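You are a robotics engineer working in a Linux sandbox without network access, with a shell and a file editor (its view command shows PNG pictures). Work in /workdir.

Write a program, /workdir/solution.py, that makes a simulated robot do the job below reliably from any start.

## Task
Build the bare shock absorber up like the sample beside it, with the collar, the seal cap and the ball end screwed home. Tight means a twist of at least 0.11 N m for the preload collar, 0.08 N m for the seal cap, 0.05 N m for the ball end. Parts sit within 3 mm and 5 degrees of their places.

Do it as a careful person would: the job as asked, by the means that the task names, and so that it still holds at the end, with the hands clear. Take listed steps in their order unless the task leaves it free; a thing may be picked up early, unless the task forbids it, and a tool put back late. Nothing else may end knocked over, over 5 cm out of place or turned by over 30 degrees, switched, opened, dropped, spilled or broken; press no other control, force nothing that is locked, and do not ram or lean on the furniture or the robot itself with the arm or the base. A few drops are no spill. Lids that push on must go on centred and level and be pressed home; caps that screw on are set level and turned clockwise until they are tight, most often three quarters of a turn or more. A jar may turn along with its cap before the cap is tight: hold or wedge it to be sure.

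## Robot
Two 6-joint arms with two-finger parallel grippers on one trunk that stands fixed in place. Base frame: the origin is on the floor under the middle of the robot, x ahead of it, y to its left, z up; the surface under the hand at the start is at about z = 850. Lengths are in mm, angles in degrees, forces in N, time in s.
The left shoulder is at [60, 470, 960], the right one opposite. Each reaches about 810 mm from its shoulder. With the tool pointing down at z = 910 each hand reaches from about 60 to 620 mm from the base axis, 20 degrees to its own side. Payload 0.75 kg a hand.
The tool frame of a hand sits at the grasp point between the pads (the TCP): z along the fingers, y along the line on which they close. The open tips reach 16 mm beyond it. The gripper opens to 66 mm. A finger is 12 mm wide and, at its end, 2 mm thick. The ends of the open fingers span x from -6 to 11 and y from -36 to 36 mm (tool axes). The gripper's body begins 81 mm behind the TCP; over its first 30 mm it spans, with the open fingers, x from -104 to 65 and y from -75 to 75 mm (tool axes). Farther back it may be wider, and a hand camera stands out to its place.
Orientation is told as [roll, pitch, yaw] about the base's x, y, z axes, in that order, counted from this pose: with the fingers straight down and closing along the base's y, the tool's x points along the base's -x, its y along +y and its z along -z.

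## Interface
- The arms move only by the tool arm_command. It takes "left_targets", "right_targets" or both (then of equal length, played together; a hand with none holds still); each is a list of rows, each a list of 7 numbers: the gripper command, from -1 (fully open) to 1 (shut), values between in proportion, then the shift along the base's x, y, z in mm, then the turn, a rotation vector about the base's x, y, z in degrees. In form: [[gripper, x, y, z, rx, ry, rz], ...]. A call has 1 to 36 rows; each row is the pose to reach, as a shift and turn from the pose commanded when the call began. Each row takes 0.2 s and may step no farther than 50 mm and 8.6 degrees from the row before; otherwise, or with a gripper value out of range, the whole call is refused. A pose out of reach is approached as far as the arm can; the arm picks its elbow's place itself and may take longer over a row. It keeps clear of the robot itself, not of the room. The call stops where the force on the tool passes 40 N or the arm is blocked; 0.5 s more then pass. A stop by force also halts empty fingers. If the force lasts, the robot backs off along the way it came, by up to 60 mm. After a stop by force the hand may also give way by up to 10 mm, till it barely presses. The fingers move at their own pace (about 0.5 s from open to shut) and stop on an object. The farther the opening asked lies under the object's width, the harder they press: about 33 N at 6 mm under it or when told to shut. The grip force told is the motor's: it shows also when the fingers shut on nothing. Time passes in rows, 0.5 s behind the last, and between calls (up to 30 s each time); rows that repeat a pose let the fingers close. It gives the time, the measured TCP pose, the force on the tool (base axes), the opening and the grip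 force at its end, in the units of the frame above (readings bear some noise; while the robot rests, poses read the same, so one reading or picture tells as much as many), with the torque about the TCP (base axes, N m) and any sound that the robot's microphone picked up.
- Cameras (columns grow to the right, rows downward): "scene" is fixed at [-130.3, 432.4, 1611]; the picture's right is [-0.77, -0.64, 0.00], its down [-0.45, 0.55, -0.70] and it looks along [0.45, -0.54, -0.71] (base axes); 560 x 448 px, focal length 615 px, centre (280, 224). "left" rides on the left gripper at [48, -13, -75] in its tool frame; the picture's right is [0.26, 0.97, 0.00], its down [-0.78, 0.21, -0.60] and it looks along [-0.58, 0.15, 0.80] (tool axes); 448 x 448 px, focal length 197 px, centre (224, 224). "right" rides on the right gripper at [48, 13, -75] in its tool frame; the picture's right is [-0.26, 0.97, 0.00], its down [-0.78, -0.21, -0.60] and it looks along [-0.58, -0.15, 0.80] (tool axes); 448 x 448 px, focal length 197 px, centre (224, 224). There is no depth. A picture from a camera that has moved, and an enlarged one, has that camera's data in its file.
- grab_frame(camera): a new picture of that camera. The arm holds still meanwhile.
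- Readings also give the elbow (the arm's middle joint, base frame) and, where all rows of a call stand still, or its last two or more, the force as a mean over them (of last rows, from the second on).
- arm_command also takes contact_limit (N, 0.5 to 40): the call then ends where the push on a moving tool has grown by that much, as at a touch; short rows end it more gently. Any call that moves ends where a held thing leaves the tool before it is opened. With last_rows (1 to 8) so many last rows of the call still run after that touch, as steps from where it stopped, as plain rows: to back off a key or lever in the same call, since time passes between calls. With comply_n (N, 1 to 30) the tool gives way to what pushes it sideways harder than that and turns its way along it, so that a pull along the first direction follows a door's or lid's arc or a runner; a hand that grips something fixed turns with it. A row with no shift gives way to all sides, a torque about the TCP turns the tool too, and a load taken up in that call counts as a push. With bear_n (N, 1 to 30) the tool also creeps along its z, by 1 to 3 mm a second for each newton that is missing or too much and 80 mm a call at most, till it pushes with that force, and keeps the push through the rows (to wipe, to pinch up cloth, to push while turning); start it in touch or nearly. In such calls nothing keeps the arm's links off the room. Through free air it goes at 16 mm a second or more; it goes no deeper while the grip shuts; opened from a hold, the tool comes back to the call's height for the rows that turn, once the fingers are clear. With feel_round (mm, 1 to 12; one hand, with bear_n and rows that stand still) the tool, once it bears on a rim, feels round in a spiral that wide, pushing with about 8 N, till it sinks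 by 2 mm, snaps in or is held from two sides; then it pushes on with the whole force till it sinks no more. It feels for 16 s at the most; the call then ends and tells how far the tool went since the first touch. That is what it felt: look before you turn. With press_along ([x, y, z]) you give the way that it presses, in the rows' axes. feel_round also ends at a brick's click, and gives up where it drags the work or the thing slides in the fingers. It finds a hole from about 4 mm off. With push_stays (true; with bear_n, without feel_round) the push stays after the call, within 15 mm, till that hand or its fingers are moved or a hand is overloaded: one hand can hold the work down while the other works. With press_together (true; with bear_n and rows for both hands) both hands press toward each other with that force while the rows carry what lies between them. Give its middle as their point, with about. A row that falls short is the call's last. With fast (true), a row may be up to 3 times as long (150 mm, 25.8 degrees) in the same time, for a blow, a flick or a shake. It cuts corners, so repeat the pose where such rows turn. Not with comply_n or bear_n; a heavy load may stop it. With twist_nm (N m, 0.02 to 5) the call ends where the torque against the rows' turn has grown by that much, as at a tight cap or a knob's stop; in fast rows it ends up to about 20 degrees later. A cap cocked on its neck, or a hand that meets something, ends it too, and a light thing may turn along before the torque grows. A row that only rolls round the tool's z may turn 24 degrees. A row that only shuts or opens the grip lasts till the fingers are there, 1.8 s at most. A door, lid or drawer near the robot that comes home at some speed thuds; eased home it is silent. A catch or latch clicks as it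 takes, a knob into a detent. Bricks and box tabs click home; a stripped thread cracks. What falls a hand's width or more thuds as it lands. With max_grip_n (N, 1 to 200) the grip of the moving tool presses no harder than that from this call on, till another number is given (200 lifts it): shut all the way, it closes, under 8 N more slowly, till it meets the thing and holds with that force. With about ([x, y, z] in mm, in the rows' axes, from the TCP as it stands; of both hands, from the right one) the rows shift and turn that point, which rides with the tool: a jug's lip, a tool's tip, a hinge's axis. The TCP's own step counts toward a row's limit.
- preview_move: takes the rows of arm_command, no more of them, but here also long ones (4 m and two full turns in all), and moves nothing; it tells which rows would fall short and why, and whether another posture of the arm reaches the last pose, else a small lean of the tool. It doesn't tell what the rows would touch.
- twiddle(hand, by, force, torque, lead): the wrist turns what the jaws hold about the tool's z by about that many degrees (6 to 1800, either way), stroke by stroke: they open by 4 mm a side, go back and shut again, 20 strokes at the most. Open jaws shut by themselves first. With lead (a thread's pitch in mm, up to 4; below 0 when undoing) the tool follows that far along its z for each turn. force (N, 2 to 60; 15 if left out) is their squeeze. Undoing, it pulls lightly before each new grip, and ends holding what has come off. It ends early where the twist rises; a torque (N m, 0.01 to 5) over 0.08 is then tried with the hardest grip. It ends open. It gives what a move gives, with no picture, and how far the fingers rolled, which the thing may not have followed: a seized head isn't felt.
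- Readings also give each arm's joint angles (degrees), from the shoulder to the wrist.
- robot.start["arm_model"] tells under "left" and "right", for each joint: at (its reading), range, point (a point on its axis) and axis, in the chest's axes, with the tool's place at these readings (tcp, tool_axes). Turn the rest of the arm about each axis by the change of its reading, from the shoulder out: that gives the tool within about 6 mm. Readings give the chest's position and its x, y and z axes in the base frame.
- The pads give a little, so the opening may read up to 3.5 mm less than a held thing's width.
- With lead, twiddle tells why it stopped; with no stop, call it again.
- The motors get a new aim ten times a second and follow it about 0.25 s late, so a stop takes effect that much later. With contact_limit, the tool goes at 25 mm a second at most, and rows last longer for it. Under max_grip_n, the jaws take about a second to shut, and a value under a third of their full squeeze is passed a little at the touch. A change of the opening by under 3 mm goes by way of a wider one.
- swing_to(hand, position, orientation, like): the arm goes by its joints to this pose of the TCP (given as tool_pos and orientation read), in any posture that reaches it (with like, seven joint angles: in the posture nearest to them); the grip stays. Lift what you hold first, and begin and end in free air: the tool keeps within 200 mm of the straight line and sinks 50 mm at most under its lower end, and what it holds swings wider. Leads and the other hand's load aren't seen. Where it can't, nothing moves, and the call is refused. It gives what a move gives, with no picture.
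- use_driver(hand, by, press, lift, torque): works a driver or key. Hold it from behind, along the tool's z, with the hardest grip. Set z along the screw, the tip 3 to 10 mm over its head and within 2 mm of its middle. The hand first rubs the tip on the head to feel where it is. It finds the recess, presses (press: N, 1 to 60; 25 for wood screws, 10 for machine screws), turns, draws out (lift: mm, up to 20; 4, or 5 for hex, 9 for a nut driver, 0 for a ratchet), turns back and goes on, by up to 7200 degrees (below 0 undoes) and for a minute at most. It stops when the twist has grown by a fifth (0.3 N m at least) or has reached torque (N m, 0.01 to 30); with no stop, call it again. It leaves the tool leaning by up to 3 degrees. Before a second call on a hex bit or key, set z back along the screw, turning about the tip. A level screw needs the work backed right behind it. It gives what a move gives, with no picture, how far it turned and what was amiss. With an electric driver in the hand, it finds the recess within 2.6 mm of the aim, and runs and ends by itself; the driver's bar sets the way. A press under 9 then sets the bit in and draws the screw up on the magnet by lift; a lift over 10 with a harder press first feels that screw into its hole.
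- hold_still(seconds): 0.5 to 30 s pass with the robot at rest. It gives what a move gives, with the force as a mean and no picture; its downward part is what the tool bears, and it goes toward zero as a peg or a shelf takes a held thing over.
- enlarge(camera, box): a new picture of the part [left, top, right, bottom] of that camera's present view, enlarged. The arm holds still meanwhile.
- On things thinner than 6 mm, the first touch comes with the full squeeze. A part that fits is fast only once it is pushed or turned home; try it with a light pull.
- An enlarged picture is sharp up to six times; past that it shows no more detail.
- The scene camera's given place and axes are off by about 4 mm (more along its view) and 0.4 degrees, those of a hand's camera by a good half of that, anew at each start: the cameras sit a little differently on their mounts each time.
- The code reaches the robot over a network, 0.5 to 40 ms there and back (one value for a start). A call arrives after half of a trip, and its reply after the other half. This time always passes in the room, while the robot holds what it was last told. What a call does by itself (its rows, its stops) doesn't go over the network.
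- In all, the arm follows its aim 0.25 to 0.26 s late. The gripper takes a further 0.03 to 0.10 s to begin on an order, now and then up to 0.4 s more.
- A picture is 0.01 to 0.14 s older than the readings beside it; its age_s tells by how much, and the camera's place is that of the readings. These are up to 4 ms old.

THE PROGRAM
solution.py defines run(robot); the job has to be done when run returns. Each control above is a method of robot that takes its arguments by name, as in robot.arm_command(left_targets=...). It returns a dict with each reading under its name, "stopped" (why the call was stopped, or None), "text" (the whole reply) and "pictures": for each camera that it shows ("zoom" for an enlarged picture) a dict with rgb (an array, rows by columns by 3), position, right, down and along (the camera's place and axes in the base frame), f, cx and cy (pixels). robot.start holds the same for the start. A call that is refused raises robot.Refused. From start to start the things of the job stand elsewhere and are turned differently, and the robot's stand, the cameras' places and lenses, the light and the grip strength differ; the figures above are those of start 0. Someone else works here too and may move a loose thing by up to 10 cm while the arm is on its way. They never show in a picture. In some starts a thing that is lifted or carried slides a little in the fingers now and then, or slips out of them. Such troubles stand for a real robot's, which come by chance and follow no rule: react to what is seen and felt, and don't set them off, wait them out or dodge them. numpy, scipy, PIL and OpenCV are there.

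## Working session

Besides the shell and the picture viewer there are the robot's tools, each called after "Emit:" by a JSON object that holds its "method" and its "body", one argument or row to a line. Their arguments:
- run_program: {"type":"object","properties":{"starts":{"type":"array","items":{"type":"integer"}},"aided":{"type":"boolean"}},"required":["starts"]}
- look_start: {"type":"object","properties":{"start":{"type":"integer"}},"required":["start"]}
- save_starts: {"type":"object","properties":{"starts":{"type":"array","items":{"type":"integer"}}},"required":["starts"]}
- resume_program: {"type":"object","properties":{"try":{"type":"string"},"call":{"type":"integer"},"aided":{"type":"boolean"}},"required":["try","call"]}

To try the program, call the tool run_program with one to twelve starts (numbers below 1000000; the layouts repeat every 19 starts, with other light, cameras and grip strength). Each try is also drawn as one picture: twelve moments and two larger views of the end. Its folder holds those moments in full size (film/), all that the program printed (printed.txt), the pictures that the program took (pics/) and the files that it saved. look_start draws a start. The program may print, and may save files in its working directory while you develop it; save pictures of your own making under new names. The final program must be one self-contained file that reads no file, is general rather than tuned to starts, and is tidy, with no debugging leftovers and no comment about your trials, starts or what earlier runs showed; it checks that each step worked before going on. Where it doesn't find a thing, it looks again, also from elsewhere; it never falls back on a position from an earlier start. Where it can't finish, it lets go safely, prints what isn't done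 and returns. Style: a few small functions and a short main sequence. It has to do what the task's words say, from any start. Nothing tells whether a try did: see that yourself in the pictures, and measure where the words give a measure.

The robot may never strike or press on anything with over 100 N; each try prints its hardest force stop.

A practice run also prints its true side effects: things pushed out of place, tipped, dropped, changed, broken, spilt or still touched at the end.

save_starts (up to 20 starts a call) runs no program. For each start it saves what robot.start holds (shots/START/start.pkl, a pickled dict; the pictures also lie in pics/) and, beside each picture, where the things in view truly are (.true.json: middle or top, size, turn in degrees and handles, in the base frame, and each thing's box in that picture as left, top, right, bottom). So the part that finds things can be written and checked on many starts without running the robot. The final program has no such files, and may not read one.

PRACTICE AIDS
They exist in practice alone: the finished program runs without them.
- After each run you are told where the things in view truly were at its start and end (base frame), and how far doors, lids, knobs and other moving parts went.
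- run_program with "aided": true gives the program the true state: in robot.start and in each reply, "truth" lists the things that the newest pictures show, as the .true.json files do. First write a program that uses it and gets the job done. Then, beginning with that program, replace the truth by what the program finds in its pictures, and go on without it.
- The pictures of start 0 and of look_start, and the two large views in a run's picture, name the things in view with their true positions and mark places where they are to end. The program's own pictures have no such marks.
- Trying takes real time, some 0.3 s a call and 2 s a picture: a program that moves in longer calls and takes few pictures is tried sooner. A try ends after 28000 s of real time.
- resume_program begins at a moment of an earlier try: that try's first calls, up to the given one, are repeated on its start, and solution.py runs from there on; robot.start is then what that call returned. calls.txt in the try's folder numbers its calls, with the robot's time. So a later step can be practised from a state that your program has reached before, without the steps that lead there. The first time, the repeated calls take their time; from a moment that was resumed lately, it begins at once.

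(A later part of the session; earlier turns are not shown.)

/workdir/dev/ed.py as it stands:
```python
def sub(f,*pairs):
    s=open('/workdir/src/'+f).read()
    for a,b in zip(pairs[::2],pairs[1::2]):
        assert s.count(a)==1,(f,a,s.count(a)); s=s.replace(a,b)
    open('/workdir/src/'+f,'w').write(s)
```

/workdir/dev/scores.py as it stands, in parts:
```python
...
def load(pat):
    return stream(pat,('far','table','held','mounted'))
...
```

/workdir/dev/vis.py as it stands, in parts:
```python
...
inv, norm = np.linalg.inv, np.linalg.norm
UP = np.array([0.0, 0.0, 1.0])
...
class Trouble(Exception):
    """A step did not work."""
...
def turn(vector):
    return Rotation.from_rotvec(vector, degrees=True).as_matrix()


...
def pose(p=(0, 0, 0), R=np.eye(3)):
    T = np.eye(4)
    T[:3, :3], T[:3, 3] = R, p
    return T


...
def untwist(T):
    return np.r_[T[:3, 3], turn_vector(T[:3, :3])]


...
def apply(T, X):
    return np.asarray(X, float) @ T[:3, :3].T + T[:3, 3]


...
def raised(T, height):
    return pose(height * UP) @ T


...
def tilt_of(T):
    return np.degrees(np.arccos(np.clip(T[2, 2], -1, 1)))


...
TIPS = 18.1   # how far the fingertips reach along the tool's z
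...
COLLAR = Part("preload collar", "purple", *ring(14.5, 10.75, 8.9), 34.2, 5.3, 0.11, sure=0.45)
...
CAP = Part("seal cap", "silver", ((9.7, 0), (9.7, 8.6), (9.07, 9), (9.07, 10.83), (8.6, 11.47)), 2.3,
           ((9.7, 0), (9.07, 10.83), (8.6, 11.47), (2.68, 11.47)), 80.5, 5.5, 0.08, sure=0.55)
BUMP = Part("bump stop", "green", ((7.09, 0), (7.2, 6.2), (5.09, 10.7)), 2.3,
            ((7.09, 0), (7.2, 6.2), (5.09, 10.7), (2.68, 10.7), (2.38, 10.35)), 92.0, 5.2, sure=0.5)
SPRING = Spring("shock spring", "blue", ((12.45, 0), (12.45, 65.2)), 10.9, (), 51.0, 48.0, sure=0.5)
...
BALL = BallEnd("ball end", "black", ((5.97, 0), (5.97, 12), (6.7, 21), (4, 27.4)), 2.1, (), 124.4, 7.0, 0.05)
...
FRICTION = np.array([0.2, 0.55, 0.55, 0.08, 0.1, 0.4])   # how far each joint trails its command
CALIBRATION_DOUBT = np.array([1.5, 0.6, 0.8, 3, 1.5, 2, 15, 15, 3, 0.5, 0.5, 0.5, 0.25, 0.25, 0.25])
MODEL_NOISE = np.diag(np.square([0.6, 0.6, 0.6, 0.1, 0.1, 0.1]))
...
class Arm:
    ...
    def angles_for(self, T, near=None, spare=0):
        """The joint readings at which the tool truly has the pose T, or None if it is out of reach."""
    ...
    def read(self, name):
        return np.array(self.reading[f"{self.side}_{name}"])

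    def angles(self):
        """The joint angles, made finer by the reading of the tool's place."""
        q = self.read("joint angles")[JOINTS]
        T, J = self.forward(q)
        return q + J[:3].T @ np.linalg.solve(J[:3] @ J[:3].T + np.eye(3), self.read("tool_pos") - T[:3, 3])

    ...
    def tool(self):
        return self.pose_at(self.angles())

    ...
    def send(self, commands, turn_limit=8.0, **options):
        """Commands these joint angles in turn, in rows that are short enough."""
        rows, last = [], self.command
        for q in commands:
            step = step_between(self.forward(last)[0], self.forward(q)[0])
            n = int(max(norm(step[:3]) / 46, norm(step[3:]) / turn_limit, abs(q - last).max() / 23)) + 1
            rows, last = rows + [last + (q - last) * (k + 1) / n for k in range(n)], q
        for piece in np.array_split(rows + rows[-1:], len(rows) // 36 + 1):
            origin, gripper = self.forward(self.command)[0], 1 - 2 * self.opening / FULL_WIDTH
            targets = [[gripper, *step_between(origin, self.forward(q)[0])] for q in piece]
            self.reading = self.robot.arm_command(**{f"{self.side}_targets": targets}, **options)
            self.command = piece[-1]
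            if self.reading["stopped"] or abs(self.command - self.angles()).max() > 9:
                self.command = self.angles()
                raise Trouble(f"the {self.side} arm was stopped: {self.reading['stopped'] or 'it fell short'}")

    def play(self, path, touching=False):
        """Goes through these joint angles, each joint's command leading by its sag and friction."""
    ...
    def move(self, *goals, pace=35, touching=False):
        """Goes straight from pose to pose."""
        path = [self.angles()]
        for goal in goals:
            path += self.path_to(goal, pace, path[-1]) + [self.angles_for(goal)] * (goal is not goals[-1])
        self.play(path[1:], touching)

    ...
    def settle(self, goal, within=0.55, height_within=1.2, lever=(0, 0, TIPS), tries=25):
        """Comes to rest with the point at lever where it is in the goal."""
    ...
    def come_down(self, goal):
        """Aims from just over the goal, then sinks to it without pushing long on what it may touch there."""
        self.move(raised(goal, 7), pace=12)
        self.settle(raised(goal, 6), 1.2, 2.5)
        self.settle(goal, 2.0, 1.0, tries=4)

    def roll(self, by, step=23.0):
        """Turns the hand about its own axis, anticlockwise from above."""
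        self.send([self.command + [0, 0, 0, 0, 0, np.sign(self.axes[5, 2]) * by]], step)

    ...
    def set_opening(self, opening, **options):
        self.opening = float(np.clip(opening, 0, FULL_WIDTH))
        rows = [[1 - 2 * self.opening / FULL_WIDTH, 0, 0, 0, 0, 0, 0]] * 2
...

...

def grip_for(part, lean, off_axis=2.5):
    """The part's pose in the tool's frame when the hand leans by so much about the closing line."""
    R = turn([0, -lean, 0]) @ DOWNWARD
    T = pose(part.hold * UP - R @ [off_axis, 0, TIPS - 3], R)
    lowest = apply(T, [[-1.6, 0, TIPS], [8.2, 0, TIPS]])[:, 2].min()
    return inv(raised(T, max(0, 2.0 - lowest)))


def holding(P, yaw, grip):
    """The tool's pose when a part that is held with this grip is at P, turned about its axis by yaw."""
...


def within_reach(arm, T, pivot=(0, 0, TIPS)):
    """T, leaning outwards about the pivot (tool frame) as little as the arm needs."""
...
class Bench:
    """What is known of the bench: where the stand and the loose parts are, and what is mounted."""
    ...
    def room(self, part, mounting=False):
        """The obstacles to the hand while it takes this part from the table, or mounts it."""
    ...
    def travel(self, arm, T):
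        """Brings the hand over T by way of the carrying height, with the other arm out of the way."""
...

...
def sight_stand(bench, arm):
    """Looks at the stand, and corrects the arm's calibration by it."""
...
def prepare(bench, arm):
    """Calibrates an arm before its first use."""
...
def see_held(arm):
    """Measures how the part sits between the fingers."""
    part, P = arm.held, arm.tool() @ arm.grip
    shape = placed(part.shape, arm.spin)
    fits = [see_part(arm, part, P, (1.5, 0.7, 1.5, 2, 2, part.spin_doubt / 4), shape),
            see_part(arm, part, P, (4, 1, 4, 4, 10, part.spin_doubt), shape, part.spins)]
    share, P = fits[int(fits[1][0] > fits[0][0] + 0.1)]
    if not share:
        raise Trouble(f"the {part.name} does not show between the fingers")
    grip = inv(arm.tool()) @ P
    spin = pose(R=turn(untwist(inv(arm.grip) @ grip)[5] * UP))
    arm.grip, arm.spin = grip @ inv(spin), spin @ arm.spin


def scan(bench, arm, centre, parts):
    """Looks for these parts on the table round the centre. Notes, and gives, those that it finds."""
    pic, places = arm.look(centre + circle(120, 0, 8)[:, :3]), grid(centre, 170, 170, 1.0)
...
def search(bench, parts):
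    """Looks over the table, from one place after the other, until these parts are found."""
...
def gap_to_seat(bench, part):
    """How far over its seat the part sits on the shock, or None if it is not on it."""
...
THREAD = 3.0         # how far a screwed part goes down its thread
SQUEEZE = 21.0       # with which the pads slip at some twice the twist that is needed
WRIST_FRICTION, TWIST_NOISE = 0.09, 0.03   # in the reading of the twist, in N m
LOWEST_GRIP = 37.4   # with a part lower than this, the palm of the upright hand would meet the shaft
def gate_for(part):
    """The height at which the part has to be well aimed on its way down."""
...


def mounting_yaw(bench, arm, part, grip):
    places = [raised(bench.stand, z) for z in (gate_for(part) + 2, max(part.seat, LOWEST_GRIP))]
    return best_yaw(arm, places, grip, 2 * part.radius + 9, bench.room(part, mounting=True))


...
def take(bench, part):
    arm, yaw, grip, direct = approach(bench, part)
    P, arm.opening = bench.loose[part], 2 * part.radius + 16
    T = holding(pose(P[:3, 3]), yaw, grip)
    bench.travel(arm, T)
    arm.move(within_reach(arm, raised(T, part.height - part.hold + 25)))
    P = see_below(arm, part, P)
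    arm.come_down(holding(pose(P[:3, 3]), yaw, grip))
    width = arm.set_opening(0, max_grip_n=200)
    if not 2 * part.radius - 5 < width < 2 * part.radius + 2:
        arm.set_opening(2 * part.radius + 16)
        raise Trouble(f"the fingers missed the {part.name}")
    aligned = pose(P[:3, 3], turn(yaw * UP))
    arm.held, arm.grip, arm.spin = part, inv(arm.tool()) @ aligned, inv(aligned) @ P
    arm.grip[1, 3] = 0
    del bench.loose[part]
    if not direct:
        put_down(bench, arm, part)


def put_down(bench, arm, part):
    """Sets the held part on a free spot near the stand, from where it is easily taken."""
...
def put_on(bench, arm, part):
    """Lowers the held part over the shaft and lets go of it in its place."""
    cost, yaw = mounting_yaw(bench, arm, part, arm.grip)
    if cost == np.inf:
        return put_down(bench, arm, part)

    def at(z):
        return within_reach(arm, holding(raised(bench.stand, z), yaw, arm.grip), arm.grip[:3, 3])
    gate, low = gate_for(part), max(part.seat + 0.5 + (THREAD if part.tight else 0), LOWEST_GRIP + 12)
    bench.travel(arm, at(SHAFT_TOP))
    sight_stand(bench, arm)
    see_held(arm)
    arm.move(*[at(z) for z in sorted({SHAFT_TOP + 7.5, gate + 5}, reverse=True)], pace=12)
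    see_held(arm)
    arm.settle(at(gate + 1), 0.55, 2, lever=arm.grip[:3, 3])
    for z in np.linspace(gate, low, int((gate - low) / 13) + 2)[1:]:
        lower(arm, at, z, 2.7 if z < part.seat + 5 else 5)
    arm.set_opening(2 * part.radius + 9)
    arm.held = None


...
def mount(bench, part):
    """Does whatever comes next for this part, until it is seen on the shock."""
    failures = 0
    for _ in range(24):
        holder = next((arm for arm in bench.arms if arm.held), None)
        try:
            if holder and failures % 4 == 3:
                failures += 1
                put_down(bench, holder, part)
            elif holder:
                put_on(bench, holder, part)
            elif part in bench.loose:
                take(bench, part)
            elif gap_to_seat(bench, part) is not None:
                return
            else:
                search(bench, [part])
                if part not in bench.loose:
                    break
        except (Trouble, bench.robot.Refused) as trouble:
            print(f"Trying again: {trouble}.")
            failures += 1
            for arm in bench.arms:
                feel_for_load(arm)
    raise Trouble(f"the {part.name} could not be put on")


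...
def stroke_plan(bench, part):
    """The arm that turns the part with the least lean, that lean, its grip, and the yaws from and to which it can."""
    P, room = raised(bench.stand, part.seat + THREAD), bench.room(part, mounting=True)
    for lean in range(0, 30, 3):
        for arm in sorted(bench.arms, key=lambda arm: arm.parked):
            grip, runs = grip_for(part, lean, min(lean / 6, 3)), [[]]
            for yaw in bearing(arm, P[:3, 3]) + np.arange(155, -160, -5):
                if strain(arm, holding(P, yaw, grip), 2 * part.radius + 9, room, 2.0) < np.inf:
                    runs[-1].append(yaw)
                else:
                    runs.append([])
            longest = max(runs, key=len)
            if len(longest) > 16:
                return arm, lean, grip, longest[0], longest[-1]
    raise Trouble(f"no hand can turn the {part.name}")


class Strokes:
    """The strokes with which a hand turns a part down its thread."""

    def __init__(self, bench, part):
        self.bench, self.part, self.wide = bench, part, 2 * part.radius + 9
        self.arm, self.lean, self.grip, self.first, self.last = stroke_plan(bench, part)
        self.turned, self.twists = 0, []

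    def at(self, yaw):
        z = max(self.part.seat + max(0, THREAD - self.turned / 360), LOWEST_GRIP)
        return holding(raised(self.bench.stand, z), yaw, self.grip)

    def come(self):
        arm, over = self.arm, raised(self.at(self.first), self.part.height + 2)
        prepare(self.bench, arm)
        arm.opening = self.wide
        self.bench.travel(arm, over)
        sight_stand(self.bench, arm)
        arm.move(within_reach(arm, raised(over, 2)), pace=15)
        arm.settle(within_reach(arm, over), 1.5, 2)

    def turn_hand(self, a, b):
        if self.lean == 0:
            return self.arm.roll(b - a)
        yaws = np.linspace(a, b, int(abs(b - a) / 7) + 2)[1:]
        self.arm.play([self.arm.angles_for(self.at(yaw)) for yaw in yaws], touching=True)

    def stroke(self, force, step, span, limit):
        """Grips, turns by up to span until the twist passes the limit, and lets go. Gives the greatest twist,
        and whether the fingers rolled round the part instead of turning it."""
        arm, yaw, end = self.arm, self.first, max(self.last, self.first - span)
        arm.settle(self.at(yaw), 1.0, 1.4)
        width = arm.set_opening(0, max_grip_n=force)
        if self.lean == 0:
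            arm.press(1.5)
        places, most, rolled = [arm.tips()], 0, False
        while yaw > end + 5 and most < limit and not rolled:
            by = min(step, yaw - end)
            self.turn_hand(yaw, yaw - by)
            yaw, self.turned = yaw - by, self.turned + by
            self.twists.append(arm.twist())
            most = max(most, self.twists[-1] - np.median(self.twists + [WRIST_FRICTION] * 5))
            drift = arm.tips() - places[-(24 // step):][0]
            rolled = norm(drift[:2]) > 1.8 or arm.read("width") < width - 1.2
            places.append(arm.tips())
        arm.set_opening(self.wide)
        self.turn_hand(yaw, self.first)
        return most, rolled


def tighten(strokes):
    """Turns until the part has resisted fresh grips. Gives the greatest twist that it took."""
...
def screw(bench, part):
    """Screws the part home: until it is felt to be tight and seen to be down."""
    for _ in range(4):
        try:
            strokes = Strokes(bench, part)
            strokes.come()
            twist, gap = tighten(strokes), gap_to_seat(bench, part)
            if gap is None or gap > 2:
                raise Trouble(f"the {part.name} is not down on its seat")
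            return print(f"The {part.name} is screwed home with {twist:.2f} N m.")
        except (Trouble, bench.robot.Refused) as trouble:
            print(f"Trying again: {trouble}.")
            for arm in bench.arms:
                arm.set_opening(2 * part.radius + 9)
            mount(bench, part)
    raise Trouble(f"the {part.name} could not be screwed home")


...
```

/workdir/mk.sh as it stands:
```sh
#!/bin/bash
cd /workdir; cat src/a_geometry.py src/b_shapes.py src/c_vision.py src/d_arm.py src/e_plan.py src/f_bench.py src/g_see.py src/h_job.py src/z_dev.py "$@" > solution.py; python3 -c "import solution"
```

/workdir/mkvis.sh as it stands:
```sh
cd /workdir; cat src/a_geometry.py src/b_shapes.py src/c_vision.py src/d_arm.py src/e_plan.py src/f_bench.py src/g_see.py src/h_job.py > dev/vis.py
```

```bash
cd /workdir && cp -r src src_bak24 && cd dev && python - <<'EOF'
from ed import sub
sub('b_shapes.py','92.0, 5.2, sure=0.5','92.0, 7.2, sure=0.5')
sub('e_plan.py','''    lowest = apply(T, [[-1.6, 0, TIPS], [8.2, 0, TIPS]])[:, 2].min()
    return inv(raised(T, max(0, 2.0 - lowest)))
''','''    return inv(raised(T, max(0, min(part.hold - 3, 3.2) - lowest_tip(T))))


def overhang(arm):
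    """How much higher the held part has to be let go, for the fingertips to stay over what it will rest on."""
    return max(0, 1 - lowest_tip(inv(arm.grip), arm.read("width")))
''','''def grip_for(''','''def lowest_tip(T, width=0):
    return apply(T, [[x, s * width / 2, TIPS] for x in (-1.6, 8.2) for s in (-1, 1)])[:, 2].min()


def grip_for(''')
sub('g_see.py','(4, 1, 4, 4, 10, part.spin_doubt), shape, part.spins)]','(5, 1.5, 7, 15, 22, part.spin_doubt), shape, part.spins)]',
'''    grip = inv(arm.tool()) @ P
    spin = pose(R=turn(untwist(inv(arm.grip) @ grip)[5] * UP))
    arm.grip, arm.spin = grip @ inv(spin), spin @ arm.spin
''','''    grip = inv(arm.tool()) @ P
    slide = inv(arm.grip) @ grip
    spin = pose(R=turn(untwist(slide)[5] * UP))
    arm.grip, arm.spin = grip @ inv(spin), spin @ arm.spin
    if tilt_of(slide) > 6:
        raise Trouble(f"the {part.name} has tilted between the fingers")
''')
sub('d_arm.py','''                self.command = self.angles()
                raise Trouble(f"the {self.side} arm was stopped: {self.reading['stopped'] or 'it fell short'}")
''','''                self.command, self.sag = self.angles(), SAG
                raise Trouble(f"the {self.side} arm was held up")
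''','''CALIBRATION_DOUBT =''','''SAG = np.array([0, -0.8, -0.7, 0, 0, 0])                 # how far it has to lead, to bear the arm's weight
CALIBRATION_DOUBT =''')
sub('h_job.py','''    bench.travel(arm, T)
    arm.come_down(T)
''','''    bench.travel(arm, T)
    arm.come_down(raised(T, overhang(arm)))
''',
'''    if cost == np.inf:
        return put_down(bench, arm, part)
''','''    if cost == np.inf or abs(arm.grip[1, 2]) > 0.12:   # or it leans so that the shaft would meet a finger
        return put_down(bench, arm, part)
''',
'''    gate, low = gate_for(part), max(part.seat + 0.5 + (THREAD if part.tight else 0), LOWEST_GRIP + 12)
''','''    gate = gate_for(part)
''',
'''    for z in np.linspace(gate, low,''','''    low = max(landing(part) + 0.5 + overhang(arm), LOWEST_GRIP + 12)
    for z in np.linspace(gate, low,''',
'''def mounting_yaw(''','''def landing(part):
    """The height at which the part comes to rest on the shock before it is screwed."""
    return part.seat + (THREAD if part.tight else 0)


def mounting_yaw(''',
'''            elif gap_to_seat(bench, part) is not None:
                return
            else:
                search(bench, [part])
                if part not in bench.loose:
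                    break
''','''            elif (gap := gap_to_seat(bench, part)) is None:
                search(bench, [part])
                if part not in bench.loose:
                    break
            elif gap < 2.5 or part.tight:
                return
            else:
                print(f"The {part.name} has caught {gap:.0f} mm over its seat; twisting it down.")
                Strokes(bench, part).stroke(SQUEEZE, 22, 44, 0.05)
''',
'''    P, room = raised(bench.stand, part.seat + THREAD), bench.room(part, mounting=True)''','''    P, room = raised(bench.stand, landing(part)), bench.room(part, mounting=True)''',
'''holding(P, yaw, grip), 2 * part.radius + 9, room, 2.0)''','''holding(P, yaw, grip), STROKE_OPENING, room, 2.0)''',
'''    """The strokes with which a hand turns a part down its thread."""

    def __init__(self, bench, part):
        self.bench, self.part, self.wide = bench, part, 2 * part.radius + 9
        self.arm, self.lean, self.grip, self.first, self.last = stroke_plan(bench, part)
        self.turned, self.twists = 0, []

    def at(self, yaw):
        z = max(self.part.seat + max(0, THREAD - self.turned / 360), LOWEST_GRIP)
        return holding(raised(self.bench.stand, z), yaw, self.grip)

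    def come(self):
        arm, over = self.arm, raised(self.at(self.first), self.part.height + 2)
        prepare(self.bench, arm)
        arm.opening = self.wide
        self.bench.travel(arm, over)
        sight_stand(self.bench, arm)
        arm.move(within_reach(arm, raised(over, 2)), pace=15)
        arm.settle(within_reach(arm, over), 1.5, 2)

    def turn_hand(self, a, b):
        if self.lean == 0:
            return self.arm.roll(b - a)
        yaws = np.linspace(a, b, int(abs(b - a) / 7) + 2)[1:]
        self.arm.play([self.arm.angles_for(self.at(yaw)) for yaw in yaws], touching=True)
''','''    """The strokes with which a hand turns a part on the shock. To begin with, the hand comes over the part."""

    def __init__(self, bench, part):
        arm, self.lean, self.grip, self.first, self.last = stroke_plan(bench, part)
        self.bench, self.part, self.arm, self.yaw, self.turned, self.twists = bench, part, arm, self.first, 0, []
        over = raised(self.at(self.first), max(2, part.height - part.hold + 7))
        prepare(bench, arm)
        arm.opening = STROKE_OPENING
        bench.travel(arm, over)
        sight_stand(bench, arm)
        arm.move(within_reach(arm, raised(over, 2)), pace=15)
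        arm.settle(within_reach(arm, over), 1.5, 2)

    def at(self, yaw):
        z = max(self.part.seat, landing(self.part) - self.turned / 360, LOWEST_GRIP)
        return holding(raised(self.bench.stand, z), yaw, self.grip)

    def turn_hand(self, yaw):
        if self.lean == 0:
            self.arm.roll(yaw - self.yaw)
        else:
            yaws = np.linspace(self.yaw, yaw, int(abs(yaw - self.yaw) / 7) + 2)[1:]
            self.arm.play([self.arm.angles_for(self.at(yaw)) for yaw in yaws], touching=True)
        self.yaw = yaw
''',
'''        arm, yaw, end = self.arm, self.first, max(self.last, self.first - span)
        arm.settle(self.at(yaw), 1.0, 1.4)
''','''        arm, end = self.arm, max(self.last, self.first - span)
        if self.yaw != self.first:
            self.turn_hand(self.first)
        arm.settle(self.at(self.first), 1.0, 1.4)
''',
'''        while yaw > end + 5 and most < limit and not rolled:
            by = min(step, yaw - end)
            self.turn_hand(yaw, yaw - by)
            yaw, self.turned = yaw - by, self.turned + by
''','''        while self.yaw > end + 5 and most < limit and not rolled:
            by = min(step, self.yaw - end)
            self.turn_hand(self.yaw - by)
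            self.turned += by
''',
'''        arm.set_opening(self.wide)
        self.turn_hand(yaw, self.first)
''','''        arm.set_opening(STROKE_OPENING)
''',
'''            strokes = Strokes(bench, part)
            strokes.come()
            twist, gap = tighten(strokes), gap_to_seat(bench, part)
''','''            twist, gap = tighten(Strokes(bench, part)), gap_to_seat(bench, part)
''',
'''                arm.set_opening(2 * part.radius + 9)
            mount''','''                arm.set_opening(STROKE_OPENING)
            mount''',
'''WRIST_FRICTION, TWIST''','''STROKE_OPENING = 40.0
WRIST_FRICTION, TWIST''')
EOF
cd .. && ./mk.sh && bash mkvis.sh && cd dev && cat > planchk.py <<'EOF'
from vis import *; import vis,pickle,glob
class R: pass
for s in (0,1,2,3,4,5,6,7,8,10,14,16,17):
    f=f'/workdir/shots/{s}/start.pkl'
    try: r=R(); r.start=pickle.load(open(f,'rb'))
    except: continue
    b=Bench(r); break
for x,y in ((325,130),(325,30),(375,80),(375,-20),(375,-120),(425,30),(425,-20),(325,-120),(375,-270),(425,130)):
    b.stand=pose([x,y,850]); b.far=x+130; out=[]
    for w in (None,40):
      for p in (COLLAR,CAP,BALL):
        vis.STROKE_OPENING=w or 2*p.radius+9
        try: a,l,g,f0,f1=stroke_plan(b,p); out.append(f'{a.side[0]} {l} {f0-f1:.0f}')
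        except Trouble: out.append('none')
      out.append('|')
    print(x,y,out)
EOF
python planchk.py; grep -h STAND ../runs/02[24]*/log.txt | cut -c1-90 | sort -k3 | head -30
```

```text
325 130 ['l 0 270', 'l 0 310', 'l 0 310', '|', 'l 0 270', 'l 0 310', 'l 0 310', '|']
325 30 ['l 0 280', 'l 0 310', 'l 0 310', '|', 'l 0 280', 'l 0 310', 'l 0 310', '|']
375 80 ['l 0 270', 'l 0 310', 'l 0 310', '|', 'l 0 270', 'l 0 310', 'l 0 310', '|']
375 -20 ['r 0 165', 'r 0 310', 'r 3 100', '|', 'r 0 165', 'r 0 310', 'r 3 100', '|']
375 -120 ['r 0 170', 'r 0 310', 'r 0 310', '|', 'r 0 170', 'r 0 310', 'r 0 310', '|']
425 30 ['l 0 270', 'l 6 110', 'l 12 90', '|', 'l 0 270', 'l 6 110', 'l 12 90', '|']
425 -20 ['r 6 145', 'r 9 100', 'r 15 90', '|', 'r 6 145', 'r 9 100', 'r 15 90', '|']
325 -120 ['r 0 165', 'r 0 310', 'r 0 310', '|', 'r 0 165', 'r 0 310', 'r 0 310', '|']
375 -270 ['r 0 190', 'r 0 310', 'r 0 310', '|', 'r 0 190', 'r 0 310', 'r 0 310', '|']
425 130 ['l 0 265', 'l 0 310', 'l 0 310', '|', 'l 0 265', 'l 0 310', 'l 0 310', '|']
   6.2 STAND [ 371.15 -114.2   850.      0.      0.      0.1 ]
   6.3 STAND [ 371.15 -114.2   850.      0.     -0.      0.1 ]
   6.9 STAND [ 373.39 -122.06  850.      0.     -0.      0.59]
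   6.4 STAND [318.7  135.05 850.    -0.     0.     0.11]
   6.6 STAND [320.76 133.93 850.    -0.     0.     0.15]
   6.2 STAND [323.98 139.94 850.     0.     0.    -0.14]
   6.2 STAND [323.98 139.95 850.    -0.    -0.    -0.15]
   6.8 STAND [324.41 126.46 850.     0.    -0.    -0.24]
   6.2 STAND [327.89  27.18 850.    -0.    -0.    -0.05]
   6.4 STAND [327.93 130.15 850.    -0.    -0.    -0.44]
   6.4 STAND [328.1  125.62 850.    -0.     0.    -0.3 ]
  23.5 STAND [363.66 -33.4  850.    -0.    -0.     0.29]
   6.4 STAND [371.62 -28.36 850.     0.     0.     0.04]
   6.3 STAND [371.63 -28.37 850.     0.     0.     0.04]
   4.5 STAND [374.45 -18.88 850.    -0.     0.     0.3 ]
   3.3 STAND [375.08  93.93 850.     0.     0.     0.12]
   6.5 STAND [376.78 -22.64 850.     0.    -0.     0.1 ]
   6.6 STAND [377.06  76.43 850.     0.    -0.     0.74]
   6.5 STAND [377.07  76.44 850.    -0.    -0.     0.73]
   6.5 STAND [377.42  75.44 850.     0.    -0.    -0.03]
   6.5 STAND [379.47 -18.17 850.    -0.    -0.    -0.01]
   4.6 STAND [385.38 -18.96 850.    -0.     0.    -0.27]
   6.4 STAND [419.84  25.31 850.    -0.     0.    -0.55]
   6.1 STAND [431.06  27.46 850.     0.    -0.    -0.01]
```

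```bash
cd /workdir/dev && python - <<'EOF'
from ed import sub
sub('h_job.py','max(2, part.height - part.hold + 7))','part.height - part.hold + 7)')
EOF
cd .. && ./mk.sh && python -m pyflakes solution.py 2>/dev/null | head; python -c "import solution"
```

```text
(no output)
```

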